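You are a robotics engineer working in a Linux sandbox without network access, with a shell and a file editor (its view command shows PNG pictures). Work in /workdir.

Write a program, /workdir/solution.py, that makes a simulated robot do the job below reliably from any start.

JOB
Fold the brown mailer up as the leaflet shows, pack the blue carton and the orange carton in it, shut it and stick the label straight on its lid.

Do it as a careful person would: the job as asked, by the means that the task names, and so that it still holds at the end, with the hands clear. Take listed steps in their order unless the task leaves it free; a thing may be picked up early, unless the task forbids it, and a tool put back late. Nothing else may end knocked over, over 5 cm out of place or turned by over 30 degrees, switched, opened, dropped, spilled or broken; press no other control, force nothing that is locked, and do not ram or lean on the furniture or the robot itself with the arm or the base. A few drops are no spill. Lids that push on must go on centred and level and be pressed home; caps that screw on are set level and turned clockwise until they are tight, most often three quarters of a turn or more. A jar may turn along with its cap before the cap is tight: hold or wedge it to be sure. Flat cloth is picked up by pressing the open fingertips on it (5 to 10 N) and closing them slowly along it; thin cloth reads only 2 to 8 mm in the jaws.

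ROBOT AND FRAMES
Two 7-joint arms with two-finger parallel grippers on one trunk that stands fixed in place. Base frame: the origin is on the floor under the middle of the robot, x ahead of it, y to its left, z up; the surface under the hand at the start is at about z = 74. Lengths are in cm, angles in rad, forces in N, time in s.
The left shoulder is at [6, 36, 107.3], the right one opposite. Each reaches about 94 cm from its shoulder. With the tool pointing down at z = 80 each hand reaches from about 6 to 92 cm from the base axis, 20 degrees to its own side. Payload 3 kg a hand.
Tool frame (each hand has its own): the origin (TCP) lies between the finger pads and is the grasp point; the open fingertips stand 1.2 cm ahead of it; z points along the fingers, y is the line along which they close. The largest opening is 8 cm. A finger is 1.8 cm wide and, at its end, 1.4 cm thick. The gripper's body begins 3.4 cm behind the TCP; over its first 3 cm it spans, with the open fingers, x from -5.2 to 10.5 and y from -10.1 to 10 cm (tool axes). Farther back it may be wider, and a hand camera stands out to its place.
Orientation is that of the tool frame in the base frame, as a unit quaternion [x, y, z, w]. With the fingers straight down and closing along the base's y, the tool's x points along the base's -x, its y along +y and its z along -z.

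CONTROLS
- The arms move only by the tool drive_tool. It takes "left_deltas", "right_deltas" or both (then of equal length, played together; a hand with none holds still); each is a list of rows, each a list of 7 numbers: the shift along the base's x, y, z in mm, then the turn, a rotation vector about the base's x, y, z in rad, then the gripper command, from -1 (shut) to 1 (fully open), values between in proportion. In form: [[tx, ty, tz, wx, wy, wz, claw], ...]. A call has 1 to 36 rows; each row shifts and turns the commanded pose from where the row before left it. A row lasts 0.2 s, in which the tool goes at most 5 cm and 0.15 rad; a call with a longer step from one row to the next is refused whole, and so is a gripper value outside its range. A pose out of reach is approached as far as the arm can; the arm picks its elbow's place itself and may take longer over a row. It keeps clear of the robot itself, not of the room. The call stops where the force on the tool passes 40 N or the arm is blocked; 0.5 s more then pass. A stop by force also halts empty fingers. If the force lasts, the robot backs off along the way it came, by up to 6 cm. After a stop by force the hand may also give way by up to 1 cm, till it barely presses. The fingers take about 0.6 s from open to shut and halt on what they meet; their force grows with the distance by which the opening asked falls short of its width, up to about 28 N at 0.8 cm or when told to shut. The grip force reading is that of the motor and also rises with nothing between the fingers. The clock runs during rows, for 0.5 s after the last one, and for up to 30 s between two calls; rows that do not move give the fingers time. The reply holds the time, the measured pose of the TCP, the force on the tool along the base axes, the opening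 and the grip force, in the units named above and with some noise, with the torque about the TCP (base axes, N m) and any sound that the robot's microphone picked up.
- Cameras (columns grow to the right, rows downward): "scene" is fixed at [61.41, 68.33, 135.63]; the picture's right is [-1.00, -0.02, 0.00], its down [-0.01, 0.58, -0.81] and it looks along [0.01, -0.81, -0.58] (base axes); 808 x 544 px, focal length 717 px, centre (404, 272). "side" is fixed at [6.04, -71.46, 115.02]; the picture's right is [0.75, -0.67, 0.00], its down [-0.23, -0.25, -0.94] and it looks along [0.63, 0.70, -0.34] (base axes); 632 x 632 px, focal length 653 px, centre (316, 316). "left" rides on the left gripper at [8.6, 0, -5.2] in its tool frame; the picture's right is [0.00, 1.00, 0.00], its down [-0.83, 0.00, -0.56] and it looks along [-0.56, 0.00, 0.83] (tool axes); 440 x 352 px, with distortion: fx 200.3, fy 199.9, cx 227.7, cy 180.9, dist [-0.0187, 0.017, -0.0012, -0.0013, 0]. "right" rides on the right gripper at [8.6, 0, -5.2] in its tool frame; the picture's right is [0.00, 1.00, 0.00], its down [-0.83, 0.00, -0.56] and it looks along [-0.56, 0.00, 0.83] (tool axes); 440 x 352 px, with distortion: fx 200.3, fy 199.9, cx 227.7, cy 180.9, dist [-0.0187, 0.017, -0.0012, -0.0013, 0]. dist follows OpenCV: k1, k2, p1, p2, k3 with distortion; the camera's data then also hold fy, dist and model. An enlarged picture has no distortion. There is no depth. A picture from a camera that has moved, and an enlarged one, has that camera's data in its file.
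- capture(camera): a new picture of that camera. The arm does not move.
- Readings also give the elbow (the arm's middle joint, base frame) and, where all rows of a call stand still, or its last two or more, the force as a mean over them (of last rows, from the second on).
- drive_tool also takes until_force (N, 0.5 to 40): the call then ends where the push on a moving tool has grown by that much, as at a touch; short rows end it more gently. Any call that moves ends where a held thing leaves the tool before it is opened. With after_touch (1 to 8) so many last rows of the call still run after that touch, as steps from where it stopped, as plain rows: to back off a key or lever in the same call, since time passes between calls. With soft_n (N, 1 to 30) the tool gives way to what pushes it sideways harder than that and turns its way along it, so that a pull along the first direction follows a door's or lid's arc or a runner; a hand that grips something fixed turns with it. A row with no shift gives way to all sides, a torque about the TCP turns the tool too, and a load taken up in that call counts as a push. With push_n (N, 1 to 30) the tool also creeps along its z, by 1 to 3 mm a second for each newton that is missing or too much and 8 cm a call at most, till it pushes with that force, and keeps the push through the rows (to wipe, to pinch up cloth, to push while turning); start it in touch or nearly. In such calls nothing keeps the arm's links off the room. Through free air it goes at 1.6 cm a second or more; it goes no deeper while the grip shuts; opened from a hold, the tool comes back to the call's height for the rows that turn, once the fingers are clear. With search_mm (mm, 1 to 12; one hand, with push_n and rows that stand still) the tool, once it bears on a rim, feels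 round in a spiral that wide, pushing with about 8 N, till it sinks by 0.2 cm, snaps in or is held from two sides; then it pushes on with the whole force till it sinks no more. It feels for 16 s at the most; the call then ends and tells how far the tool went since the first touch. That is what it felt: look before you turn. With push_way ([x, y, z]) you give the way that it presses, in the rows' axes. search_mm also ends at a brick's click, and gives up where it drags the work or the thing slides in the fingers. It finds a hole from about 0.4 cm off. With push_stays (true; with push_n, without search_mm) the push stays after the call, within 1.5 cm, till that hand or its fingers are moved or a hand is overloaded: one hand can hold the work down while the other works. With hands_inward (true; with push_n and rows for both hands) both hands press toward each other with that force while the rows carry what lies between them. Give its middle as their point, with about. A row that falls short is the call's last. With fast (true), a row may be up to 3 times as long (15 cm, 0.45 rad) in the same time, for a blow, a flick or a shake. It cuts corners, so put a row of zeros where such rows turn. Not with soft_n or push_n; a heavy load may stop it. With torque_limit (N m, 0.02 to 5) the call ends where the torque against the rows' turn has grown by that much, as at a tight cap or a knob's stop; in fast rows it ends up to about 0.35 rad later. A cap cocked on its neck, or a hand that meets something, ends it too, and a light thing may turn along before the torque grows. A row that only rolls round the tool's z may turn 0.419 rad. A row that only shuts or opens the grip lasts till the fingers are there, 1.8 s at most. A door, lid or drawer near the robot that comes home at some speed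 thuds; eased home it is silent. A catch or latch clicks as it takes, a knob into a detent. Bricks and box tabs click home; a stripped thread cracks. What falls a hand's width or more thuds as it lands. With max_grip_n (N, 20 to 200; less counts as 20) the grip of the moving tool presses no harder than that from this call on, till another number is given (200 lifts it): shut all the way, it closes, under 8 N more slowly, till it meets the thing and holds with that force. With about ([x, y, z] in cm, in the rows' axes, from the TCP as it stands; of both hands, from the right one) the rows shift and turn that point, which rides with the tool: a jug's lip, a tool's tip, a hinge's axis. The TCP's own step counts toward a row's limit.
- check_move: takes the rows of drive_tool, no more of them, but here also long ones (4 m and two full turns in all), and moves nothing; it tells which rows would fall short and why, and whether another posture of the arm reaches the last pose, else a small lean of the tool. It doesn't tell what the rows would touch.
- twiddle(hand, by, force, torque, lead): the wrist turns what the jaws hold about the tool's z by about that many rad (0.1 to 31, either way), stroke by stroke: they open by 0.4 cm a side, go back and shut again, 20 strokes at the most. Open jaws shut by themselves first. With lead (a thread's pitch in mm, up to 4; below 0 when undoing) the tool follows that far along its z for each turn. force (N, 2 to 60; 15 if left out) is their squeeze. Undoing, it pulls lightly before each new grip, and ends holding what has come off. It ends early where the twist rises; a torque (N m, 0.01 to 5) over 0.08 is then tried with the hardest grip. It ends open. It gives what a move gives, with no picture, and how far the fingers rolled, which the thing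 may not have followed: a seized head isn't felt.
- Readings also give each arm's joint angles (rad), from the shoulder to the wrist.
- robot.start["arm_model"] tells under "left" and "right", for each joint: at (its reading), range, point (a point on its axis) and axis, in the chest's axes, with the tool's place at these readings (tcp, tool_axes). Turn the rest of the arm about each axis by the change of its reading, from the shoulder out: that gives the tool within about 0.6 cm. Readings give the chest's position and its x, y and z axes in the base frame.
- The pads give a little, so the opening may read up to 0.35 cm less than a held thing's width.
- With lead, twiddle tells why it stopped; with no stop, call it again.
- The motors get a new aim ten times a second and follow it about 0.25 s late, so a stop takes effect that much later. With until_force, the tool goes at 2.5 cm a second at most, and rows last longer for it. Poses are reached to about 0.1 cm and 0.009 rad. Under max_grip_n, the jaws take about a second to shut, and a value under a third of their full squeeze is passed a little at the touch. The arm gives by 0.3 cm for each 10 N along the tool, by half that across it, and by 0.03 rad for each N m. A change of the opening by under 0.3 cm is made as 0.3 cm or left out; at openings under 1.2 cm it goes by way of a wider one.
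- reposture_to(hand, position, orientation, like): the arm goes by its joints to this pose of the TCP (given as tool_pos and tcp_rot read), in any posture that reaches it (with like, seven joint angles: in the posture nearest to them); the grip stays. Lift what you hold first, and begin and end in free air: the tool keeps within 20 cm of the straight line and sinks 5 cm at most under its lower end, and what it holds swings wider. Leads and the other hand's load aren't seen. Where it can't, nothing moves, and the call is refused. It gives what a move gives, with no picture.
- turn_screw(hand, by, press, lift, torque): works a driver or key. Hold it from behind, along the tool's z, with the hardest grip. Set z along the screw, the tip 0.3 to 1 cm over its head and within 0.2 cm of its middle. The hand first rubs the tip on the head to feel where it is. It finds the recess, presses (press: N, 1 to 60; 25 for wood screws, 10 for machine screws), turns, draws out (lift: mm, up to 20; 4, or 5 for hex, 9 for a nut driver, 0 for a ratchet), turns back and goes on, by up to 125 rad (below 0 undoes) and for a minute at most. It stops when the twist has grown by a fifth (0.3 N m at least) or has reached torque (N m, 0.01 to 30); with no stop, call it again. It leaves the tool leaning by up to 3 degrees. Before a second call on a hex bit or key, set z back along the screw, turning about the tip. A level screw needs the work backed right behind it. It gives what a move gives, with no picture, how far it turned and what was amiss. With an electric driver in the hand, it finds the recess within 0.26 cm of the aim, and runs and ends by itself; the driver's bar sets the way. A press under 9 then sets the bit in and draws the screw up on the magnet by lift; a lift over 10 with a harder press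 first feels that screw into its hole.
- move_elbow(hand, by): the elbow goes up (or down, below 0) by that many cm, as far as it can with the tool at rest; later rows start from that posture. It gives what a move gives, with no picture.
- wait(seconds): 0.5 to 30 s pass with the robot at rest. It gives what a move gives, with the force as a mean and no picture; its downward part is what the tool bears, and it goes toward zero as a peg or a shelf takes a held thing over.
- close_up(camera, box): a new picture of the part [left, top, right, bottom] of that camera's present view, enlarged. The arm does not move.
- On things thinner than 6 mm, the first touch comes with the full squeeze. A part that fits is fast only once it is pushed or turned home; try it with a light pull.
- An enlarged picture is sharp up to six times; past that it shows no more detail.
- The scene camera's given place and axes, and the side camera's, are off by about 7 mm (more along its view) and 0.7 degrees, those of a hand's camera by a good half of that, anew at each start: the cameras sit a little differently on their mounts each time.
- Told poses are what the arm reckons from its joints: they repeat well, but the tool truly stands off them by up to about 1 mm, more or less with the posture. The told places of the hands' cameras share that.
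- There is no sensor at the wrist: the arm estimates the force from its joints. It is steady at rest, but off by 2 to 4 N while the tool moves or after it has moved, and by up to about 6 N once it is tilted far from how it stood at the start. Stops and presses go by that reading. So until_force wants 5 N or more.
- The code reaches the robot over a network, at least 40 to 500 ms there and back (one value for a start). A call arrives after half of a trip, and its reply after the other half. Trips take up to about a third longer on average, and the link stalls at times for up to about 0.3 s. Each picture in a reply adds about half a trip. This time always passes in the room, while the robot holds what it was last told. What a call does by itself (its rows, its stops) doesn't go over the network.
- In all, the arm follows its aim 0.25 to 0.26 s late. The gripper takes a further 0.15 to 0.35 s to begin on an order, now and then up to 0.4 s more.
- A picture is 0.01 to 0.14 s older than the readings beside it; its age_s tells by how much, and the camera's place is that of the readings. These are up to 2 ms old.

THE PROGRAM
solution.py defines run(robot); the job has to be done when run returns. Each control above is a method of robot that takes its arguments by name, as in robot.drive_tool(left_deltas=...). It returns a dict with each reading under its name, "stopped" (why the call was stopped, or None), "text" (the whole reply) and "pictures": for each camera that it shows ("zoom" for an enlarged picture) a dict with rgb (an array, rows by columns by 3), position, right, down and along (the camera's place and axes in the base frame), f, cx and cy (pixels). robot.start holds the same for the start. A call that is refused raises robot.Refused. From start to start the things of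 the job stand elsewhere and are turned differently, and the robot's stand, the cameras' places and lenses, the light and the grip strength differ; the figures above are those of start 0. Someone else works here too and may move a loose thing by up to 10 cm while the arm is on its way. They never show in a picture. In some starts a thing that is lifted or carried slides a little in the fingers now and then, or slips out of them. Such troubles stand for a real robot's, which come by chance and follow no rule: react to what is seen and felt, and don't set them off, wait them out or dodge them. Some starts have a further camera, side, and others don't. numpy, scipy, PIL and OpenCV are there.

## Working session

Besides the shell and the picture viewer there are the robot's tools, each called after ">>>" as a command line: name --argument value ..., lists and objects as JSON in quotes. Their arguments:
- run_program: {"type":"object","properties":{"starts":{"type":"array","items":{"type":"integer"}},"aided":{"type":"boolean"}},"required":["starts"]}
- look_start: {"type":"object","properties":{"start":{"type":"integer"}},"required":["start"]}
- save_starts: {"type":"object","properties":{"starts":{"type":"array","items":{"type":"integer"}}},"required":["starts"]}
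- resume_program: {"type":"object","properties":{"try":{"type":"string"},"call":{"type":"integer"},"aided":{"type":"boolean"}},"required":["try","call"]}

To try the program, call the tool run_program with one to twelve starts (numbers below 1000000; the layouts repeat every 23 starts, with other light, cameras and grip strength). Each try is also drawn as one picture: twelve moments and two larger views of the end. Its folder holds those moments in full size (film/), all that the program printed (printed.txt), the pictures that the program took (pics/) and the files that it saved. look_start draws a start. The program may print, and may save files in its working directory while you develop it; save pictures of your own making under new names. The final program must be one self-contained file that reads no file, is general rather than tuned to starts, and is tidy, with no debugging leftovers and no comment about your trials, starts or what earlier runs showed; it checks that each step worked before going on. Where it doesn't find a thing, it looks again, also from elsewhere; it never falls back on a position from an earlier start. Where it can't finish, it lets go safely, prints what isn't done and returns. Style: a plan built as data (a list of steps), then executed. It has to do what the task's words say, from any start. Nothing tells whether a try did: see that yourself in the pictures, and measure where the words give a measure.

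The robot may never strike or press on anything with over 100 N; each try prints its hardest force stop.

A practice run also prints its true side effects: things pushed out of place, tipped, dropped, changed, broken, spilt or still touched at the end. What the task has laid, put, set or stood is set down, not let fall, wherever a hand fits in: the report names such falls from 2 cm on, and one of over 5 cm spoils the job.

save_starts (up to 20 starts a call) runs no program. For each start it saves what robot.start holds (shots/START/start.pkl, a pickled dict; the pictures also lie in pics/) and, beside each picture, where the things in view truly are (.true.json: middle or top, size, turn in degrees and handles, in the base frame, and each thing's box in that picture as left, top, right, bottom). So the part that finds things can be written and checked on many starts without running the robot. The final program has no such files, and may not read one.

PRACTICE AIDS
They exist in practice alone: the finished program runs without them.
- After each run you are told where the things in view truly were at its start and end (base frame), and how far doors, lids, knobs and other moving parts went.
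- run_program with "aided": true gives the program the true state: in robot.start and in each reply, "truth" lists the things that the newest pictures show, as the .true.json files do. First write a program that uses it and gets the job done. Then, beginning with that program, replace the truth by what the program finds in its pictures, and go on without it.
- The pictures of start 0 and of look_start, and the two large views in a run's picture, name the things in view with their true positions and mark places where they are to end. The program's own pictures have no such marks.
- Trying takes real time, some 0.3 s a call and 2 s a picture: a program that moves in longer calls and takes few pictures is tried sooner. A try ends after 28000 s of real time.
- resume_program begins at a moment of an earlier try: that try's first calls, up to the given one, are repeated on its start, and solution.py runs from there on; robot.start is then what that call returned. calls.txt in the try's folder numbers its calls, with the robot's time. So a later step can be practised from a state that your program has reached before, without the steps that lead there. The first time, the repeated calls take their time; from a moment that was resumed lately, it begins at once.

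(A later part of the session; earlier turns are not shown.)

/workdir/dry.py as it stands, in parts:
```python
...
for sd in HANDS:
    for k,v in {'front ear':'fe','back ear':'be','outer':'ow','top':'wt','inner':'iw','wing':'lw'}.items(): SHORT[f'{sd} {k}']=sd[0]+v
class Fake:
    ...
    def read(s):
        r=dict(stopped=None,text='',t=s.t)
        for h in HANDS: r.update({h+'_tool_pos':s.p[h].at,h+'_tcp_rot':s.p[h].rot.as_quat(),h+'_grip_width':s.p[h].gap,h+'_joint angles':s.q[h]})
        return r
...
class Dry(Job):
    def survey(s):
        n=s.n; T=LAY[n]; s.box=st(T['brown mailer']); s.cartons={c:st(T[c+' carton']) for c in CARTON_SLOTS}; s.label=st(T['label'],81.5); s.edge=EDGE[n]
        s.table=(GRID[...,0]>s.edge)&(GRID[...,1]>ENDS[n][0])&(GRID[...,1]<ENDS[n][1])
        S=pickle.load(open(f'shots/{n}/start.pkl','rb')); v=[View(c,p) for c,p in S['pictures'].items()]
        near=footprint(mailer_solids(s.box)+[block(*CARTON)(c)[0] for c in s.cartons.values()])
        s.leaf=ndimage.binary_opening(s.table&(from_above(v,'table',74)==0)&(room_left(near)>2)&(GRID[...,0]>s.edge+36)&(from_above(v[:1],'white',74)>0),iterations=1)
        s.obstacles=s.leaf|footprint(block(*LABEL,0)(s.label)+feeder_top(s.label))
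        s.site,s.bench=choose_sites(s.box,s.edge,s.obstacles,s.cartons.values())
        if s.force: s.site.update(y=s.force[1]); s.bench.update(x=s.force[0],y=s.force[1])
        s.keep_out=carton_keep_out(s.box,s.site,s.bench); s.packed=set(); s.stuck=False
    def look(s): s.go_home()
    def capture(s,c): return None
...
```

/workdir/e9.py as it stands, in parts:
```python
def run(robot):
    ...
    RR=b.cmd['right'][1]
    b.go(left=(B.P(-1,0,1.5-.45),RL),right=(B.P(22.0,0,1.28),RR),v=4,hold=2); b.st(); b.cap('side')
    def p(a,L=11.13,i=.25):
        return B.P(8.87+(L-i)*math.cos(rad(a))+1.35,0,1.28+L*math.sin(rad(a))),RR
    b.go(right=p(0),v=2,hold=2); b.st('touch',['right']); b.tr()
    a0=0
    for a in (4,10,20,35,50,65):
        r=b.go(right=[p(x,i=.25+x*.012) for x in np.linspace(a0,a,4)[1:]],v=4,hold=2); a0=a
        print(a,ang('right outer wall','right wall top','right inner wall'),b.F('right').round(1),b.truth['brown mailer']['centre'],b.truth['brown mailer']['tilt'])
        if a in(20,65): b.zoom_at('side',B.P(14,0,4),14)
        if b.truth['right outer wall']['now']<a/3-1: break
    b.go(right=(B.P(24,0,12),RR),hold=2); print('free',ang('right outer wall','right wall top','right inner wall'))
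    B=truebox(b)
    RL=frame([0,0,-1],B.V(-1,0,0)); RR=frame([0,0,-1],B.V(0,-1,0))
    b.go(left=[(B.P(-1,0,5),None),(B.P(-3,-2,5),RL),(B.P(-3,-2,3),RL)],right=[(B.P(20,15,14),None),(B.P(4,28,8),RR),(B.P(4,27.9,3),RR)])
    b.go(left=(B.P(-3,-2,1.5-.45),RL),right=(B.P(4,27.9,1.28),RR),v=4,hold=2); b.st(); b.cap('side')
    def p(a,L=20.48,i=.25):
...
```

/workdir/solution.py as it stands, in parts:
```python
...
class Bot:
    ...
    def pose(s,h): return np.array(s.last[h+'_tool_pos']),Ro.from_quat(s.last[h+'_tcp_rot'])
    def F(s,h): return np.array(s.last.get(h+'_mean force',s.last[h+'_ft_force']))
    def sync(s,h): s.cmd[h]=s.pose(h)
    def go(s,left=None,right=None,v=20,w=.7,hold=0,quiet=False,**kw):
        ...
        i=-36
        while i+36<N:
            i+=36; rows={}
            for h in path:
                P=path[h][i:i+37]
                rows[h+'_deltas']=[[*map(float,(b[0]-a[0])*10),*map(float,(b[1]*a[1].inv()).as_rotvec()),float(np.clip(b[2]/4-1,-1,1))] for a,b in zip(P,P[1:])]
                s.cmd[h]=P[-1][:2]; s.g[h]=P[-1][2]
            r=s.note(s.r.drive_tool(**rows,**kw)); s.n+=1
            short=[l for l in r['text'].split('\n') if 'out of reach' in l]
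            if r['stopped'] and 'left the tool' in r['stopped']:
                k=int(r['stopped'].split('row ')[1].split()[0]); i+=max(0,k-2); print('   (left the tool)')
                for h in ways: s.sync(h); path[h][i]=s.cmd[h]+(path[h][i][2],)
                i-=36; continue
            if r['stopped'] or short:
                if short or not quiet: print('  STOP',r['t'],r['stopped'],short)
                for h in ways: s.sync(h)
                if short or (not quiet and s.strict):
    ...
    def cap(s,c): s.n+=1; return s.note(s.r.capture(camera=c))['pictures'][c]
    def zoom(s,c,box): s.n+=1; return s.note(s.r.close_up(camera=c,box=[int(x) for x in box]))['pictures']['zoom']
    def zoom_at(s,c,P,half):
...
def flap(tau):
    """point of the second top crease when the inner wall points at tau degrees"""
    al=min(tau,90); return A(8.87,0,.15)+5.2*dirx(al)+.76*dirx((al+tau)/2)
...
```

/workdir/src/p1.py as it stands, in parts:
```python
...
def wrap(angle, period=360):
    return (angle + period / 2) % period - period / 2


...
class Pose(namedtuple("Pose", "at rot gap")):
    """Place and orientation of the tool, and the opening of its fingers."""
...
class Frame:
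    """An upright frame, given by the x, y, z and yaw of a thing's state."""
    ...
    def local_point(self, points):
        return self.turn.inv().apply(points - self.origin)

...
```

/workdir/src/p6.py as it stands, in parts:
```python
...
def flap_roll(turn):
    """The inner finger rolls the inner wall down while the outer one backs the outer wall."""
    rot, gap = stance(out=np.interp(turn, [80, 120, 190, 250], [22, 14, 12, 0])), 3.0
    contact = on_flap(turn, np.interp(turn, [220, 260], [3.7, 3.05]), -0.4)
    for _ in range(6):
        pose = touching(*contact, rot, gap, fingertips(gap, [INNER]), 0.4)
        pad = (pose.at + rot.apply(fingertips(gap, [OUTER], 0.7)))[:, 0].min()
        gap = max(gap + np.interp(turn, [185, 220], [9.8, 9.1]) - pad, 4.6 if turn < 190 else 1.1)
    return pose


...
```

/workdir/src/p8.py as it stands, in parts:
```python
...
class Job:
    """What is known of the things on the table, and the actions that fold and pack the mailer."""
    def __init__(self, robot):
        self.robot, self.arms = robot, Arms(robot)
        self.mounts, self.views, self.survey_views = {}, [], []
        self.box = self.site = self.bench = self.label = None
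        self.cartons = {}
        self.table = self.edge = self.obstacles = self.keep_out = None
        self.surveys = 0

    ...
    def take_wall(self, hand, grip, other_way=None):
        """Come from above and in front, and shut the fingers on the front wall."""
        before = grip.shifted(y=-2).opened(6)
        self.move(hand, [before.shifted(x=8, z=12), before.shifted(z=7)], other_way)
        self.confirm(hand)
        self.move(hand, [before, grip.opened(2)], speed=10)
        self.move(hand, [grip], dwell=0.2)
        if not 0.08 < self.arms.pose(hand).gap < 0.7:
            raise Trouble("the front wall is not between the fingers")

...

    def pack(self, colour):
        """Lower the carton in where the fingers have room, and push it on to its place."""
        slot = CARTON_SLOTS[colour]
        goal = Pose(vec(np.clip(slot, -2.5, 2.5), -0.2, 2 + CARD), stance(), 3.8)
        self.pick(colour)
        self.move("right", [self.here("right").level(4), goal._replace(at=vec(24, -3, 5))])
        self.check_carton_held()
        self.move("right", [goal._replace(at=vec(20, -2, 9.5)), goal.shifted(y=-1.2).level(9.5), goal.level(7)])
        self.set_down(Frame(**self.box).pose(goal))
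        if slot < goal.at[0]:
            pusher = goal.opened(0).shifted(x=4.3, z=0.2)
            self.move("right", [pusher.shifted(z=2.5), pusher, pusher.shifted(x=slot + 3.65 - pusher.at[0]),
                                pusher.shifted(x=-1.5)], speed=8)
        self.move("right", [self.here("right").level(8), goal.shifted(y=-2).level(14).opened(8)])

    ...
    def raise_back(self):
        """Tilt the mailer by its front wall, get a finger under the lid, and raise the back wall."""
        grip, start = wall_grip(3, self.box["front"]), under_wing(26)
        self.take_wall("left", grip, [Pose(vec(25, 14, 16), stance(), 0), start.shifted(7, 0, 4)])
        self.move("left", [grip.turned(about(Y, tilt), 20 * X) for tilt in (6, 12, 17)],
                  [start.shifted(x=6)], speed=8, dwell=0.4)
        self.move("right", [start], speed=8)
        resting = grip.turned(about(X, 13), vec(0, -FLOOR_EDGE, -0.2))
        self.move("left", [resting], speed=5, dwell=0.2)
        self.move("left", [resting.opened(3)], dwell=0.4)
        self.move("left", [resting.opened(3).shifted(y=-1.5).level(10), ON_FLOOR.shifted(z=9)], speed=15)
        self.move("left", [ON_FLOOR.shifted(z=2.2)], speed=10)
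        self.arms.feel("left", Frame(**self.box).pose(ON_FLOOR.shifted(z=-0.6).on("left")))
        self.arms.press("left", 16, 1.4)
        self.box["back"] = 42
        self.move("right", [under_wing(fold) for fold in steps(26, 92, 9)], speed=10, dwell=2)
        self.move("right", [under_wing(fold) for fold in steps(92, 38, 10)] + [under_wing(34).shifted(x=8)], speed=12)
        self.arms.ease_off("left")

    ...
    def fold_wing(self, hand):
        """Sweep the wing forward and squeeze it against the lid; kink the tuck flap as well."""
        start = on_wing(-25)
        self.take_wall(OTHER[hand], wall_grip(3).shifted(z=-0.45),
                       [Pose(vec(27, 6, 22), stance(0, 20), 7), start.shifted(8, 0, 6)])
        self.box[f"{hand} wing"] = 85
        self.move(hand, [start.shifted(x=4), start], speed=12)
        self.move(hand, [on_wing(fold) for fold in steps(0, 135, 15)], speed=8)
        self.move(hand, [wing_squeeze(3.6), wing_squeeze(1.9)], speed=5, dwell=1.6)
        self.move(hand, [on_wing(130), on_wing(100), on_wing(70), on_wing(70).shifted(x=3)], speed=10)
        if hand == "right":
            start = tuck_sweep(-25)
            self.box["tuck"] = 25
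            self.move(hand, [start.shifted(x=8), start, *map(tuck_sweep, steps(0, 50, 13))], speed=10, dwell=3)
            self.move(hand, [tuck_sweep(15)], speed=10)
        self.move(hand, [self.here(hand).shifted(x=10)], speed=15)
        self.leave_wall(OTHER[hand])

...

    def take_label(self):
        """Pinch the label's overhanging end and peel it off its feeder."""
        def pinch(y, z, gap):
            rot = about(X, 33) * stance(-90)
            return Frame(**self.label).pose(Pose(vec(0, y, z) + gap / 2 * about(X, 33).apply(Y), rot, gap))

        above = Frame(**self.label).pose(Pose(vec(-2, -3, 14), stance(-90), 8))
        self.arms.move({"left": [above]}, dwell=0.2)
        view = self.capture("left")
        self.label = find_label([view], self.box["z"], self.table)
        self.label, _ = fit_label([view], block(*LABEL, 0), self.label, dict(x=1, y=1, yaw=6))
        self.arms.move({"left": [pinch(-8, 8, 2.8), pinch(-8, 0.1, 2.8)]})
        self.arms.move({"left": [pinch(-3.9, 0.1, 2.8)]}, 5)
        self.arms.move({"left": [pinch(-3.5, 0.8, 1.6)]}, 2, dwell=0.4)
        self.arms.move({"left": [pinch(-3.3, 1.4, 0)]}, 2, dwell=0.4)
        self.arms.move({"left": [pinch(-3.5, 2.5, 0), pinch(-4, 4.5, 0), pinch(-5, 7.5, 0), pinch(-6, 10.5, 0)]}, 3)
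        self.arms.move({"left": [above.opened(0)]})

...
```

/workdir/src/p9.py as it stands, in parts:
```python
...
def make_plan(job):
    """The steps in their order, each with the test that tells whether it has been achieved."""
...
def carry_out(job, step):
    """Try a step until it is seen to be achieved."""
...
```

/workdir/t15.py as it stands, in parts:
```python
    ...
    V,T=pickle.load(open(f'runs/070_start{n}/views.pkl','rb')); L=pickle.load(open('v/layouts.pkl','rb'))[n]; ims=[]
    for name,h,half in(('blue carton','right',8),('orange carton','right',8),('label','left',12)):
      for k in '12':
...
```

```bash
cd /workdir && cat > dev.py <<'EOF'

# ======================================================== development hooks (never in the final file)
import pickle, base64, zlib, sys, time, traceback
np.set_printoptions(precision=2, suppress=True, linewidth=220)
LOG = open('log.txt', 'w', buffering=1)
def log(*a): print(*a, file=LOG)
LONG = {'front': 'front wall', 'back': 'back wall', 'lid': 'lid', 'tuck': 'tuck flap'}
SHORT = {'front': 'fw', 'back': 'bw', 'lid': 'l', 'tuck': 'tf'}
for _s in HANDS:
    for _k, _v, _a in (('front ear',) * 2 + ('fe',), ('back ear',) * 2 + ('be',), ('outer', 'outer wall', 'o'), ('top', 'wall top', 't'), ('inner', 'inner wall', 'i'), ('wing', 'lid wing', 'w')):
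        LONG[f'{_s} {_k}'] = f'{_s} {_v}'; SHORT[f'{_s} {_k}'] = _s[0].upper() + _a
class Spy:
    def __init__(s, robot):
        s.r, s.start, s.Refused, s.n, s.truth, s.said, s.pics = robot, robot.start, robot.Refused, 0, {}, {}, []
        s.note(robot.start)
    def note(s, r):
        s.t = r.get('t', 0)
        for t in r.get('truth') or []: s.truth[t['name'].replace('brown mailer ', '')] = dict(t, t=s.t)
    def folds(s): return {k: s.truth[v]['now'] for k, v in LONG.items() if v in s.truth}
    def state(s, name, z=74):
        t = s.truth[name]; return dict(x=t['centre'][0], y=t['centre'][1], z=z, yaw=t['yaw'])
    def __getattr__(s, name):
        f = getattr(s.r, name)
        def g(**kw):
            s.n += 1; fr = sys._getframe(1); where = []
            while fr:
                if isinstance(fr.f_locals.get('self'), Job) and fr.f_code.co_name not in ('move', 'capture', '<listcomp>', '<dictcomp>'): where.append(f'{fr.f_code.co_name}:{fr.f_lineno}')
                fr = fr.f_back
            try: r = f(**kw)
            except s.Refused as e: log(s.n, 'REFUSED', where[:2], e); raise
            s.note(r); txt = ''
            if name in ('capture', 'close_up'): s.pics.append((kw['camera'], next(iter(r['pictures'].values())), s.n))
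            else:
                for h in HANDS:
                    if h + '_deltas' in kw or kw.get('hand') == h or np.linalg.norm(r[h + '_ft_force']) > 8:
                        txt += f" {h[0].upper()}{np.round(r[h + '_ft_force']).astype(int).tolist()}w{r[h + '_grip_width']:.1f}".replace(', ', ',')
            now = {SHORT[k]: round(v) for k, v in s.folds().items()}
            for k, a in (('brown mailer', 'M'), ('blue carton', 'B'), ('orange carton', 'O'), ('label', 'Lb')):
                if k in s.truth:
                    m = s.truth[k]; now[a] = f"({m['centre'][0]},{m['centre'][1]},{m['centre'][2] - 74:.1f},{m['yaw']:.0f}" + (f",t{m['tilt']}" if m.get('tilt') else '') + ')'
            ch = ' '.join(f'{k}={v}' for k, v in now.items() if s.said.get(k, 0) != v); s.said = now
            short = [l for l in r['text'].split('\n') if 'out of reach' in l]
            if txt or ch or name not in ('capture', 'close_up'):
                log(f"{s.n} {s.t:.0f}s {'<'.join(where[:2])}{txt} {ch}", *([f"STOP {r['stopped']}"] if r['stopped'] else []), *short, *([f"HEARD {r['heard']}"] if r.get('heard') else []))
            return r
        return g
def err(s, t, per=360): return vec(s['x'] - t['x'], s['y'] - t['y'], wrap(s['yaw'] - t['yaw'], per))
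def save(name, **d): open(name, 'wb').write(zlib.compress(pickle.dumps(d), 1))
KEEP = ('mounts', 'box', 'site', 'bench', 'label', 'cartons', 'table', 'edge', 'obstacles', 'keep_out', 'surveys')
class Dev(Job):
    def dump(s, tag, **more):
        r = s.robot; save(f'{tag}_{r.n:03d}.pk', pics=r.pics, truth=r.truth, mounts=s.mounts, step=getattr(s, 'title', ''), reading={k: v for k, v in s.arms.reading.items() if k != 'pictures'}, **more); r.pics = []
    def survey(s):
        try: Job.survey(s)
        finally: s.dump('survey')
        r = s.robot
        if 'brown mailer' in r.truth:
            log('SURVEY box', err(s.box, r.state('brown mailer')), *[err(s.cartons[c], r.state(c + ' carton'), 180) for c in s.cartons if c + ' carton' in r.truth], 'label', err(s.label, r.state('label')) if 'label' in r.truth else None)
        log('  edge', s.edge, 'site', s.site, 'bench', s.bench['x'])
    def look(s):
        r = s.robot; expected = dict(s.box); r.pics = []
        try: Job.look(s)
        finally:
            if CFG.get('scene', 1): s.capture('scene')
            s.dump('look', expected=expected, found=dict(s.box))
        if 'brown mailer' in r.truth:
            true = {**r.state('brown mailer'), **r.folds()}
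            log('LOOK', s.title, '| err', err(s.box, true), ' '.join(f"{SHORT[k]}={true[k]:.0f}({s.box.get(k, 0) - true[k]:+.0f})" for k in r.folds() if abs(true[k]) > 2 or abs(s.box.get(k, 0)) > 2))
            if CFG.get('truth', 1): s.box.update(true)
    if CFG.get('truth', 1):
        def is_packed(s, c): return np.abs(Frame(**s.box).local_point(vec(*s.robot.truth[c + ' carton']['centre'])) - [0, 0, 1.4]).clip(0).dot([1 / 9, 1 / 5, 1]) < 1.3
        def label_is_on(s): return 'label' in s.robot.truth and np.linalg.norm(Frame(**s.box).local_point(vec(*s.robot.truth['label']['centre'])) - [3, 0, 5.6]) < 2
def run(robot):
    spy = Spy(robot); job = Dev(spy); plan = make_plan(job); first = 0
    if 'state' in CFG:
        st = pickle.loads(zlib.decompress(base64.b64decode(CFG['state']))); first = st['step']; spy.n = st['n']; spy.truth = {**st['truth'], **spy.truth}
        job.__dict__.update(st['job']); job.arms.aim = {h: Pose(*p) for h, p in st['aim'].items()}
        if 'after' in CFG: exec(CFG['after'], globals(), dict(job=job))
    for number, step in list(enumerate(plan))[first:CFG.get('upto', 99)]:
        job.title = step.title; log(f'== {number} {step.title} (call {spy.n})')
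        save(f'state_{number:02d}.pk', step=number, n=spy.n, truth=spy.truth, job={k: v for k, v in job.__dict__.items() if k not in ('robot', 'arms', 'views', 'survey_views')}, aim={h: tuple(p) for h, p in job.arms.aim.items()})
        try: carry_out(job, step._replace(tries=min(step.tries, CFG.get('tries', 99)) if step.tries <= 3 else step.tries))
        except Trouble as trouble:
            log('GAVE UP', step.title, trouble); print('GAVE UP', step.title, trouble); return
        except Exception: log(traceback.format_exc()); print('CRASH'); return
    log('END', spy.t); print('END')
_print = print
def print(*a, **k):
    if 'file' not in k: _print('PRINT', *a, file=LOG)
    _print(*a, **k)
EOF
cat > b.py <<'EOF'
"""b.py [final] | [upto=N] [truth=0] [from=RUNDIR:STEP] [extra=file]"""
import sys,glob,base64,pickle,zlib,py_compile
src=''.join(open(f).read() for f in sorted(glob.glob('src/p*.py')))
cfg={}; extra=''
for a in sys.argv[1:]:
    if a=='final': cfg=None; break
    k,v=a.split('=',1)
    if k=='from':
        d,n=v.split(':'); d=glob.glob(f'runs/{d}*'); assert len(d)==1,d
        raw=open(f'{d[0]}/state_{int(n):02d}.pk','rb').read(); cfg['state']=base64.b64encode(raw).decode(); print('resume',d[0][5:],'call',pickle.loads(zlib.decompress(raw))['n'])
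    elif k=='extra': extra=open(v).read()
    elif k=='after': cfg[k]=v
    else: cfg[k]=int(v)
if cfg is not None: src+=f'\nCFG={cfg!r}\n'+open('dev.py').read()+extra
open('solution.py','w').write(src); py_compile.compile('solution.py',doraise=True)
EOF
python3 - <<'EOF'
import re
s=open('/workdir/src/p8.py').read()
s=s.replace('''    def pack(self, colour):''','''    def is_packed(self, colour):
        return False

    def pack(self, colour):''').replace('''    def take_label(self):''','''    def label_is_on(self):
        return False

    def take_label(self):''')
open('/workdir/src/p8.py','w').write(s)
EOF
python3 b.py upto=7 tries=2; time python3 dry.py 0 1 3 4 5 6 7 2>&1 | cut -c1-150 | grep -v "arms'"
```

```text
   TROUBLE slide the mailer to the table's edge there is no room for the fingers beside the mailer
0 site 51,-10 bench 58 t=45 {'moveb': 1, 'moveo': 1, 'slidem': 1} blocked 0
     ('find the things', 37, 'l', 'reach') (np.float64(5.9), 'q4')
     ('move the blue carton a', 37, 'l', 'reach') (np.float64(5.8), 'q4')
     ('move the orange carton', 37, 'l', 'reach') (np.float64(5.8), 'q4')
1 site 46,0 bench 56 t=604 {'moveb': 1, 'slidem': 1} blocked 0
     ('fold the front wall up', 220, 'r', 'reach') (np.float64(3.6), 'q4')
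     ('fold the front wall up', 37, 'r', 'reach') (np.float64(6.0), 'q4')
     ('fold the right ears in', 288, 'r', 'reach') (np.float64(0.0), 'q6')
     ('fold the right ears in', 290, 'r', 'reach') (np.float64(0.0), 'q6')
     ('fold the right ears in', 292, 'r', 'reach') (np.float64(0.0), 'q6')
     ('fold the right ears in', 293, 'r', 'reach') (np.float64(1.9), 'q6')
     ('fold the right ears in', 294, 'r', 'reach') (np.float64(3.8), 'q6')
     ('fold the right ears in', 37, 'r', 'reach') (np.float64(38.2), 'q6')
     ('fold the left ears in', 288, 'l', 'reach') (np.float64(0.7), 'q6')
     ('fold the left ears in', 290, 'l', 'reach') (np.float64(0.0), 'q6')
     ('fold the left ears in', 292, 'l', 'reach') (np.float64(0.0), 'q6')
     ('fold the left ears in', 293, 'l', 'reach') (np.float64(2.0), 'q6')
     ('fold the left ears in', 294, 'l', 'reach') (np.float64(3.8), 'q6')
     ('fold the left ears in', 37, 'l', 'reach') (np.float64(38.2), 'q6')
     ('stick the label on', 406, 'l', 'reach') (np.float64(0.0), 'q6')
     ('stick the label on', 407, 'l', 'reach') (np.float64(44.4), 'q6')
     ('stick the label on', 414, 'l', 'reach') (np.float64(40.3), 'q5')
     ('stick the label on', 416, 'l', 'reach') (np.float64(0.0), 'q7')
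     ('stick the label on', 417, 'l', 'reach') (np.float64(0.0), 'q7')
     ('stick the label on', 422, 'l', 'reach') (np.float64(0.0), 'q7')
     ('stick the label on', 423, 'l', 'reach') (np.float64(0.0), 'q7')
     ('stick the label on', 424, 'l', 'reach') (np.float64(20.0), 'q6')
     ('stick the label on', 37, 'l', 'reach') (np.float64(18.9), 'q6')
3 site 51,0 bench 58 t=652 {'moveb': 1, 'slidem': 2} blocked 0
     ('find the things', 37, 'r', 'reach') (np.float64(20.5), 'q7')
     ('find the things', 37, 'l', 'reach') (np.float64(0.5), 'q7')
     ('move the blue carton a', 132, 'r', 'reach') (np.float64(18.6), 'q7')
     ('move the blue carton a', 37, 'l', 'reach') (np.float64(0.2), 'q7')
     ('move the blue carton a', 37, 'r', 'reach') (np.float64(21.8), 'q7')
     ('slide the mailer to th', 202, 'r', 'reach') (np.float64(19.5), 'q7')
     ('slide the mailer to th', 37, 'r', 'reach') (np.float64(10.6), 'q4')
     ('fold the front wall up', 37, 'r', 'reach') (np.float64(0.0), 'q4')
     ('fold the right ears in', 288, 'r', 'reach') (np.float64(1.2), 'q6')
     ('fold the right ears in', 290, 'r', 'reach') (np.float64(0.0), 'q6')
     ('fold the right ears in', 292, 'r', 'reach') (np.float64(0.0), 'q6')
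     ('fold the right ears in', 293, 'r', 'reach') (np.float64(3.4), 'q6')
     ('fold the right ears in', 294, 'r', 'reach') (np.float64(6.0), 'q5')
     ('fold the right ears in', 37, 'r', 'reach') (np.float64(43.4), 'q6')
4 site 46,0 bench 54 t=778 {'slidem': 8} blocked 3
     ('find the things', 37, 'l', 'reach') (np.float64(22.2), 'q4')
     ('slide the mailer to th', 202, 'l', 'reach') (np.float64(70.0), 'q2')
     ('slide the mailer to th', 204, 'l', 'reach') (np.float64(78.1), 'q2')
     ('slide the mailer to th', 207, 'l', 'reach') (np.float64(79.9), 'q2')
     ('slide the mailer to th', 209, 'l', 'reach') (np.float64(80.2), 'q2')
     ('slide the mailer to th', 213, 'l', 'reach') (np.float64(80.9), 'q2')
     ('slide the mailer to th', 37, 'l', 'reach') (np.float64(78.2), 'q2')
     ('fold the front wall up', 220, 'l', 'reach') (np.float64(49.1), 'q2')
     ('fold the front wall up', 220, 'r', 'reach') (np.float64(18.8), 'q7')
     ('fold the front wall up', 56, 'l', 'reach') (np.float64(43.5), 'q2')
     ('fold the front wall up', 57, 'l', 'reach') (np.float64(39.9), 'q2')
     ('fold the front wall up', 58, 'l', 'reach') (np.float64(38.3), 'q2')
     ('fold the front wall up', 223, 'r', 'reach') (np.float64(18.8), 'q2')
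     ('fold the front wall up', 224, 'r', 'reach') (np.float64(232.3), 'q1')
     ('fold the front wall up', 226, 'r', 'reach') (np.float64(237.1), 'q1')
     ('fold the front wall up', 227, 'r', 'reach') (np.float64(104.5), 'q1')
     ('fold the front wall up', 228, 'r', 'reach') (np.float64(111.2), 'q1')
     ('fold the front wall up', 229, 'l', 'reach') (np.float64(35.5), 'q2')
     ('fold the front wall up', 37, 'l', 'reach') (np.float64(41.2), 'q2')
     ('fold the front wall up', 37, 'r', 'reach') (np.float64(168.7), 'q1')
     ('raise the back wall', 63, 'l', 'reach') (np.float64(3.8), 'q4')
     ('raise the back wall', 63, 'r', 'reach') (np.float64(8.0), 'q7')
     ('raise the back wall', 37, 'l', 'reach') (np.float64(5.3), 'q4')
     ('fold the back wall up', 254, 'l', 'reach') (np.float64(4.5), 'q4')
     ('fold the back wall up', 254, 'r', 'reach') (np.float64(8.3), 'q7')
     ('fold the back wall up', 37, 'l', 'reach') (np.float64(4.7), 'q4')
     ('draw the mailer to the', 37, 'l', 'reach') (np.float64(4.7), 'q4')
     ('fold the right ears in', 292, 'r', 'reach') (np.float64(0.0), 'q5')
     ('fold the right ears in', 294, 'r', 'reach') (np.float64(1.7), 'q6')
     ('fold the right ears in', 37, 'r', 'reach') (np.float64(33.7), 'q6')
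     ('fold the left ears in', 293, 'l', 'reach') (np.float64(0.0), 'q6')
     ('fold the left ears in', 294, 'l', 'reach') (np.float64(2.5), 'q6')
     ('fold the left ears in', 37, 'l', 'reach') (np.float64(33.6), 'q6')
5 site 51,-26 bench 58 t=670 {'moveb': 3, 'moveo': 3, 'slidem': 1} blocked 0
     ('move the blue carton a', 132, 'r', 'reach') (np.float64(62.4), 'q2')
     ('move the blue carton a', 137, 'r', 'reach') (np.float64(46.4), 'q2')
     ('move the blue carton a', 138, 'r', 'reach') (np.float64(31.4), 'q2')
     ('move the blue carton a', 139, 'r', 'reach') (np.float64(33.8), 'q2')
     ('move the blue carton a', 168, 'r', 'reach') (np.float64(37.3), 'q2')
     ('move the blue carton a', 149, 'r', 'reach') (np.float64(34.9), 'q2')
     ('move the blue carton a', 150, 'r', 'reach') (np.float64(31.7), 'q2')
     ('move the blue carton a', 152, 'r', 'reach') (np.float64(28.4), 'q2')
     ('move the blue carton a', 153, 'r', 'reach') (np.float64(33.0), 'q2')
     ('move the blue carton a', 37, 'r', 'reach') (np.float64(61.9), 'q2')
     ('move the orange carton', 132, 'r', 'reach') (np.float64(66.7), 'q2')
     ('move the orange carton', 137, 'r', 'reach') (np.float64(67.2), 'q2')
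     ('move the orange carton', 138, 'r', 'reach') (np.float64(66.6), 'q2')
     ('move the orange carton', 139, 'r', 'reach') (np.float64(64.0), 'q2')
     ('move the orange carton', 168, 'r', 'reach') (np.float64(62.9), 'q2')
     ('move the orange carton', 149, 'r', 'reach') (np.float64(62.8), 'q2')
     ('move the orange carton', 150, 'r', 'reach') (np.float64(62.6), 'q2')
     ('move the orange carton', 152, 'r', 'reach') (np.float64(61.5), 'q2')
     ('move the orange carton', 153, 'r', 'reach') (np.float64(60.3), 'q2')
     ('move the orange carton', 37, 'r', 'reach') (np.float64(59.1), 'q2')
     ('slide the mailer to th', 202, 'r', 'reach') (np.float64(66.1), 'q2')
     ('slide the mailer to th', 204, 'r', 'reach') (np.float64(64.5), 'q2')
     ('slide the mailer to th', 207, 'r', 'reach') (np.float64(62.5), 'q2')
     ('slide the mailer to th', 209, 'r', 'reach') (np.float64(59.8), 'q2')
     ('slide the mailer to th', 213, 'r', 'reach') (np.float64(59.5), 'q2')
     ('slide the mailer to th', 37, 'r', 'reach') (np.float64(58.2), 'q2')
     ('fold the front wall up', 220, 'r', 'reach') (np.float64(54.9), 'q2')
     ('fold the front wall up', 56, 'r', 'reach') (np.float64(57.1), 'q2')
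     ('fold the front wall up', 57, 'r', 'reach') (np.float64(57.0), 'q2')
     ('fold the front wall up', 58, 'r', 'reach') (np.float64(56.6), 'q2')
     ('fold the front wall up', 229, 'r', 'reach') (np.float64(54.6), 'q2')
     ('fold the front wall up', 37, 'r', 'reach') (np.float64(60.0), 'q2')
     ('raise the back wall', 63, 'r', 'reach') (np.float64(72.8), 'q2')
     ('raise the back wall', 235, 'r', 'reach') (np.float64(23.8), 'q2')
     ('raise the back wall', 237, 'r', 'reach') (np.float64(28.8), 'q2')
     ('raise the back wall', 246, 'r', 'reach') (np.float64(47.3), 'q2')
     ('raise the back wall', 247, 'r', 'reach') (np.float64(46.8), 'q2')
     ('raise the back wall', 37, 'r', 'reach') (np.float64(59.4), 'q2')
     ('fold the back wall up', 254, 'r', 'reach') (np.float64(72.4), 'q2')
     ('fold the back wall up', 258, 'r', 'reach') (np.float64(57.8), 'q2')
     ('fold the back wall up', 261, 'l', 'reach') (np.float64(6.1), 'q4')
     ('fold the back wall up', 262, 'l', 'reach') (np.float64(5.7), 'q4')
     ('fold the back wall up', 263, 'l', 'reach') (np.float64(5.7), 'q4')
     ('fold the back wall up', 264, 'l', 'reach') (np.float64(5.5), 'q4')
     ('fold the back wall up', 265, 'l', 'reach') (np.float64(66.5), 'q2')
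     ('fold the back wall up', 56, 'l', 'reach') (np.float64(60.4), 'q2')
     ('fold the back wall up', 57, 'l', 'reach') (np.float64(59.8), 'q2')
     ('fold the back wall up', 58, 'l', 'reach') (np.float64(58.7), 'q2')
     ('fold the back wall up', 267, 'r', 'reach') (np.float64(57.3), 'q2')
     ('fold the back wall up', 268, 'l', 'reach') (np.float64(57.4), 'q2')
     ('fold the back wall up', 37, 'l', 'reach') (np.float64(63.5), 'q2')
     ('fold the back wall up', 37, 'r', 'reach') (np.float64(60.6), 'q2')
     ('draw the mailer to the', 63, 'r', 'reach') (np.float64(81.3), 'q2')
     ('draw the mailer to the', 65, 'r', 'reach') (np.float64(86.4), 'q2')
     ('draw the mailer to the', 66, 'r', 'reach') (np.float64(86.0), 'q2')
     ('draw the mailer to the', 274, 'r', 'reach') (np.float64(85.4), 'q2')
     ('draw the mailer to the', 276, 'r', 'reach') (np.float64(84.2), 'q2')
     ('draw the mailer to the', 72, 'r', 'reach') (np.float64(82.4), 'q2')
     ('draw the mailer to the', 73, 'r', 'reach') (np.float64(81.7), 'q2')
     ('draw the mailer to the', 37, 'l', 'reach') (np.float64(63.9), 'q2')
     ('draw the mailer to the', 37, 'r', 'reach') (np.float64(74.2), 'q2')
     ('fold the right ears in', 283, 'l', 'reach') (np.float64(63.2), 'q2')
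     ('fold the right ears in', 283, 'r', 'reach') (np.float64(60.7), 'q2')
     ('fold the right ears in', 56, 'l', 'reach') (np.float64(56.5), 'q2')
     ('fold the right ears in', 57, 'l', 'reach') (np.float64(54.4), 'q2')
     ('fold the right ears in', 58, 'l', 'reach') (np.float64(53.1), 'q2')
     ('fold the right ears in', 287, 'r', 'reach') (np.float64(62.6), 'q2')
     ('fold the right ears in', 288, 'r', 'reach') (np.float64(77.5), 'q2')
     ('fold the right ears in', 290, 'r', 'reach') (np.float64(72.9), 'q2')
     ('fold the right ears in', 292, 'r', 'reach') (np.float64(68.0), 'q2')
     ('fold the right ears in', 293, 'r', 'reach') (np.float64(68.4), 'q2')
     ('fold the right ears in', 294, 'r', 'reach') (np.float64(64.4), 'q2')
     ('fold the right ears in', 296, 'l', 'reach') (np.float64(51.1), 'q2')
     ('fold the right ears in', 37, 'l', 'reach') (np.float64(63.0), 'q2')
     ('fold the right ears in', 37, 'r', 'reach') (np.float64(59.5), 'q2')
     ('fold the left ears in', 283, 'l', 'reach') (np.float64(71.0), 'q2')
     ('fold the left ears in', 283, 'r', 'reach') (np.float64(58.4), 'q2')
     ('fold the left ears in', 56, 'r', 'reach') (np.float64(60.2), 'q2')
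     ('fold the left ears in', 57, 'r', 'reach') (np.float64(60.2), 'q2')
     ('fold the left ears in', 58, 'r', 'reach') (np.float64(59.7), 'q2')
     ('fold the left ears in', 287, 'l', 'reach') (np.float64(69.3), 'q2')
     ('fold the left ears in', 288, 'l', 'reach') (np.float64(70.9), 'q2')
     ('fold the left ears in', 290, 'l', 'reach') (np.float64(59.7), 'q2')
     ('fold the left ears in', 292, 'l', 'reach') (np.float64(62.5), 'q2')
     ('fold the left ears in', 293, 'l', 'reach') (np.float64(53.9), 'q2')
     ('fold the left ears in', 294, 'l', 'reach') (np.float64(57.4), 'q2')
     ('fold the left ears in', 296, 'r', 'reach') (np.float64(57.8), 'q2')
     ('fold the left ears in', 37, 'l', 'reach') (np.float64(66.1), 'q2')
     ('fold the left ears in', 37, 'r', 'reach') (np.float64(55.2), 'q2')
     ('fold and lock the left', 63, 'r', 'reach') (np.float64(63.7), 'q2')
     ('fold and lock the left', 65, 'r', 'reach') (np.float64(68.3), 'q2')
     ('fold and lock the left', 66, 'r', 'reach') (np.float64(67.6), 'q2')
     ('fold and lock the left', 314, 'l', 'reach') (np.float64(64.8), 'q2')
     ('fold and lock the left', 315, 'l', 'reach') (np.float64(53.4), 'q2')
     ('fold and lock the left', 315, 'r', 'reach') (np.float64(67.4), 'q2')
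     ('fold and lock the left', 316, 'l', 'reach') (np.float64(54.9), 'q2')
     ('fold and lock the left', 318, 'l', 'reach') (np.float64(54.9), 'q2')
     ('fold and lock the left', 318, 'r', 'reach') (np.float64(68.3), 'q2')
     ('fold and lock the left', 321, 'l', 'reach') (np.float64(55.6), 'q2')
     ('fold and lock the left', 323, 'l', 'reach') (np.float64(57.3), 'q2')
     ('fold and lock the left', 326, 'l', 'reach') (np.float64(47.6), 'q2')
     ('fold and lock the left', 339, 'l', 'reach') (np.float64(27.0), 'q2')
     ('fold and lock the left', 340, 'l', 'reach') (np.float64(33.1), 'q2')
     ('fold and lock the left', 342, 'l', 'reach') (np.float64(25.6), 'q2')
     ('fold and lock the left', 343, 'l', 'reach') (np.float64(25.4), 'q2')
     ('fold and lock the left', 344, 'l', 'reach') (np.float64(26.5), 'q2')
     ('fold and lock the left', 345, 'l', 'reach') (np.float64(26.5), 'q2')
     ('fold and lock the left', 346, 'l', 'reach') (np.float64(40.0), 'q2')
     ('fold and lock the left', 72, 'r', 'reach') (np.float64(68.3), 'q2')
     ('fold and lock the left', 73, 'r', 'reach') (np.float64(69.4), 'q2')
     ('fold and lock the left', 37, 'l', 'reach') (np.float64(70.6), 'q2')
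     ('fold and lock the left', 37, 'r', 'reach') (np.float64(64.2), 'q2')
     ('fold and lock the righ', 63, 'l', 'reach') (np.float64(70.0), 'q2')
     ('fold and lock the righ', 65, 'l', 'reach') (np.float64(58.0), 'q2')
     ('fold and lock the righ', 66, 'l', 'reach') (np.float64(47.6), 'q2')
     ('fold and lock the righ', 333, 'r', 'reach') (np.float64(57.9), 'q2')
     ('fold and lock the righ', 334, 'r', 'reach') (np.float64(57.9), 'q2')
     ('fold and lock the righ', 335, 'r', 'reach') (np.float64(51.6), 'q2')
     ('fold and lock the righ', 314, 'r', 'reach') (np.float64(52.6), 'q2')
     ('fold and lock the righ', 315, 'l', 'reach') (np.float64(55.6), 'q2')
     ('fold and lock the righ', 315, 'r', 'reach') (np.float64(53.7), 'q2')
     ('fold and lock the righ', 316, 'r', 'reach') (np.float64(54.2), 'q2')
     ('fold and lock the righ', 318, 'l', 'reach') (np.float64(52.8), 'q2')
     ('fold and lock the righ', 318, 'r', 'reach') (np.float64(55.4), 'q2')
     ('fold and lock the righ', 321, 'r', 'reach') (np.float64(60.3), 'q2')
     ('fold and lock the righ', 323, 'r', 'reach') (np.float64(61.4), 'q2')
     ('fold and lock the righ', 326, 'r', 'reach') (np.float64(67.7), 'q2')
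     ('fold and lock the righ', 339, 'r', 'reach') (np.float64(69.6), 'q2')
     ('fold and lock the righ', 340, 'r', 'reach') (np.float64(68.3), 'q2')
     ('fold and lock the righ', 342, 'r', 'reach') (np.float64(66.1), 'q2')
     ('fold and lock the righ', 343, 'r', 'reach') (np.float64(65.6), 'q2')
     ('fold and lock the righ', 344, 'r', 'reach') (np.float64(64.0), 'q2')
     ('fold and lock the righ', 345, 'r', 'reach') (np.float64(63.8), 'q2')
     ('fold and lock the righ', 346, 'r', 'reach') (np.float64(62.8), 'q2')
     ('fold and lock the righ', 72, 'l', 'reach') (np.float64(47.5), 'q2')
     ('fold and lock the righ', 73, 'l', 'reach') (np.float64(57.8), 'q2')
     ('fold and lock the righ', 37, 'l', 'reach') (np.float64(63.1), 'q2')
     ('fold and lock the righ', 37, 'r', 'reach') (np.float64(62.1), 'q2')
     ('pack the blue carton', 132, 'r', 'reach') (np.float64(69.3), 'q2')
     ('pack the blue carton', 137, 'r', 'reach') (np.float64(60.1), 'q2')
     ('pack the blue carton', 138, 'r', 'reach') (np.float64(48.7), 'q2')
     ('pack the blue carton', 139, 'r', 'reach') (np.float64(45.8), 'q2')
     ('pack the blue carton', 179, 'r', 'reach') (np.float64(55.5), 'q2')
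     ('pack the blue carton', 181, 'r', 'reach') (np.float64(56.5), 'q2')
     ('pack the blue carton', 149, 'r', 'reach') (np.float64(58.5), 'q2')
     ('pack the blue carton', 150, 'r', 'reach') (np.float64(59.2), 'q2')
     ('pack the blue carton', 152, 'r', 'reach') (np.float64(59.3), 'q2')
     ('pack the blue carton', 153, 'r', 'reach') (np.float64(58.8), 'q2')
     ('pack the blue carton', 185, 'r', 'reach') (np.float64(59.9), 'q2')
     ('pack the blue carton', 187, 'r', 'reach') (np.float64(59.0), 'q2')
     ('pack the blue carton', 37, 'l', 'reach') (np.float64(63.9), 'q2')
     ('pack the blue carton', 37, 'r', 'reach') (np.float64(61.0), 'q2')
     ('pack the orange carton', 132, 'r', 'reach') (np.float64(68.1), 'q2')
     ('pack the orange carton', 137, 'r', 'reach') (np.float64(69.4), 'q2')
     ('pack the orange carton', 138, 'r', 'reach') (np.float64(68.8), 'q2')
     ('pack the orange carton', 139, 'r', 'reach') (np.float64(65.8), 'q2')
     ('pack the orange carton', 179, 'r', 'reach') (np.float64(65.5), 'q2')
     ('pack the orange carton', 181, 'r', 'reach') (np.float64(63.6), 'q2')
     ('pack the orange carton', 149, 'r', 'reach') (np.float64(65.8), 'q2')
     ('pack the orange carton', 150, 'r', 'reach') (np.float64(65.8), 'q2')
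     ('pack the orange carton', 152, 'r', 'reach') (np.float64(65.3), 'q2')
     ('pack the orange carton', 153, 'r', 'reach') (np.float64(64.2), 'q2')
     ('pack the orange carton', 187, 'r', 'reach') (np.float64(62.1), 'q2')
     ('pack the orange carton', 37, 'l', 'reach') (np.float64(64.9), 'q2')
     ('pack the orange carton', 37, 'r', 'reach') (np.float64(62.8), 'q2')
     ('fold the left wing', 63, 'l', 'reach') (np.float64(65.4), 'q2')
     ('fold the left wing', 63, 'r', 'reach') (np.float64(73.7), 'q2')
     ('fold the left wing', 65, 'r', 'reach') (np.float64(78.1), 'q2')
     ('fold the left wing', 66, 'r', 'reach') (np.float64(77.4), 'q2')
     ('fold the left wing', 354, 'l', 'reach') (np.float64(32.2), 'q2')
     ('fold the left wing', 355, 'l', 'reach') (np.float64(34.1), 'q2')
     ('fold the left wing', 356, 'l', 'reach') (np.float64(37.8), 'q2')
     ('fold the left wing', 357, 'l', 'reach') (np.float64(38.2), 'q2')
     ('fold the left wing', 363, 'l', 'reach') (np.float64(38.7), 'q2')
     ('fold the left wing', 72, 'r', 'reach') (np.float64(76.7), 'q2')
     ('fold the left wing', 73, 'r', 'reach') (np.float64(77.0), 'q2')
     ('fold the left wing', 37, 'l', 'reach') (np.float64(66.5), 'q2')
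     ('fold the left wing', 37, 'r', 'reach') (np.float64(70.7), 'q2')
     ('fold the right wing', 63, 'l', 'reach') (np.float64(67.4), 'q2')
     ('fold the right wing', 63, 'r', 'reach') (np.float64(58.3), 'q2')
     ('fold the right wing', 65, 'l', 'reach') (np.float64(50.6), 'q2')
     ('fold the right wing', 66, 'l', 'reach') (np.float64(34.3), 'q2')
     ('fold the right wing', 354, 'r', 'reach') (np.float64(26.3), 'q2')
     ('fold the right wing', 355, 'r', 'reach') (np.float64(38.1), 'q2')
     ('fold the right wing', 356, 'r', 'reach') (np.float64(41.6), 'q2')
     ('fold the right wing', 357, 'r', 'reach') (np.float64(40.6), 'q2')
     ('fold the right wing', 361, 'r', 'reach') (np.float64(40.5), 'q2')
     ('fold the right wing', 362, 'r', 'reach') (np.float64(39.4), 'q2')
     ('fold the right wing', 363, 'r', 'reach') (np.float64(38.9), 'q2')
     ('fold the right wing', 72, 'l', 'reach') (np.float64(32.6), 'q2')
     ('fold the right wing', 73, 'l', 'reach') (np.float64(46.4), 'q2')
     ('fold the right wing', 37, 'l', 'reach') (np.float64(63.5), 'q2')
     ('fold the right wing', 37, 'r', 'reach') (np.float64(57.9), 'q2')
     ('shut the lid', 371, 'l', 'reach') (np.float64(68.5), 'q2')
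     ('shut the lid', 371, 'r', 'reach') (np.float64(57.7), 'q2')
     ('shut the lid', 373, 'l', 'reach') (np.float64(5.1), 'q4')
     ('shut the lid', 374, 'l', 'reach') (np.float64(5.6), 'q4')
     ('shut the lid', 376, 'l', 'reach') (np.float64(14.8), 'q4')
     ('shut the lid', 378, 'l', 'reach') (np.float64(10.6), 'q4')
     ('shut the lid', 378, 'r', 'reach') (np.float64(21.9), 'q2')
     ('shut the lid', 379, 'l', 'reach') (np.float64(7.1), 'q4')
     ('shut the lid', 382, 'r', 'reach') (np.float64(20.3), 'q2')
     ('shut the lid', 37, 'r', 'reach') (np.float64(55.2), 'q2')
     ('stick the label on', 402, 'l', 'reach') (np.float64(0.2), 'q6')
     ('stick the label on', 403, 'l', 'reach') (np.float64(0.0), 'q6')
     ('stick the label on', 414, 'r', 'reach') (np.float64(52.6), 'q2')
     ('stick the label on', 419, 'r', 'reach') (np.float64(30.5), 'q2')
     ('stick the label on', 420, 'r', 'reach') (np.float64(31.1), 'q2')
     ('stick the label on', 427, 'r', 'reach') (np.float64(40.1), 'q2')
     ('stick the label on', 37, 'r', 'reach') (np.float64(56.7), 'q2')
6 site 56,-12 bench 58 t=609 {'moveb': 1, 'moveo': 1, 'slidem': 1} blocked 0
     ('move the blue carton a', 132, 'r', 'reach') (np.float64(5.2), 'q4')
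     ('move the blue carton a', 137, 'r', 'reach') (np.float64(5.2), 'q2')
     ('move the blue carton a', 138, 'r', 'reach') (np.float64(5.2), 'q2')
     ('move the blue carton a', 139, 'r', 'reach') (np.float64(5.0), 'q2')
     ('move the blue carton a', 168, 'r', 'reach') (np.float64(4.8), 'q2')
     ('fold the right ears in', 288, 'r', 'reach') (np.float64(0.1), 'q6')
     ('fold the right ears in', 290, 'r', 'reach') (np.float64(0.0), 'q6')
     ('fold the right ears in', 292, 'r', 'reach') (np.float64(1.3), 'q6')
     ('fold the right ears in', 293, 'r', 'reach') (np.float64(1.4), 'q6')
     ('fold the right ears in', 294, 'r', 'reach') (np.float64(4.3), 'q6')
     ('fold the right ears in', 37, 'r', 'reach') (np.float64(78.0), 'q6')
     ('shut the lid', 376, 'l', 'reach') (np.float64(3.2), 'q4')
7 site 50,0 bench 58 t=588 {'slidem': 1} blocked 0
     ('fold the front wall up', 220, 'r', 'reach') (np.float64(0.0), 'q4')
     ('fold the front wall up', 37, 'r', 'reach') (np.float64(1.5), 'q4')
     ('fold the right ears in', 288, 'r', 'reach') (np.float64(1.2), 'q6')
     ('fold the right ears in', 290, 'r', 'reach') (np.float64(0.0), 'q6')
     ('fold the right ears in', 292, 'r', 'reach') (np.float64(0.0), 'q6')
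     ('fold the right ears in', 293, 'r', 'reach') (np.float64(3.4), 'q6')
     ('fold the right ears in', 294, 'r', 'reach') (np.float64(6.0), 'q5')
     ('fold the right ears in', 37, 'r', 'reach') (np.float64(43.4), 'q6')
real	0m37.175s
user	0m36.700s
sys	0m0.337s
```

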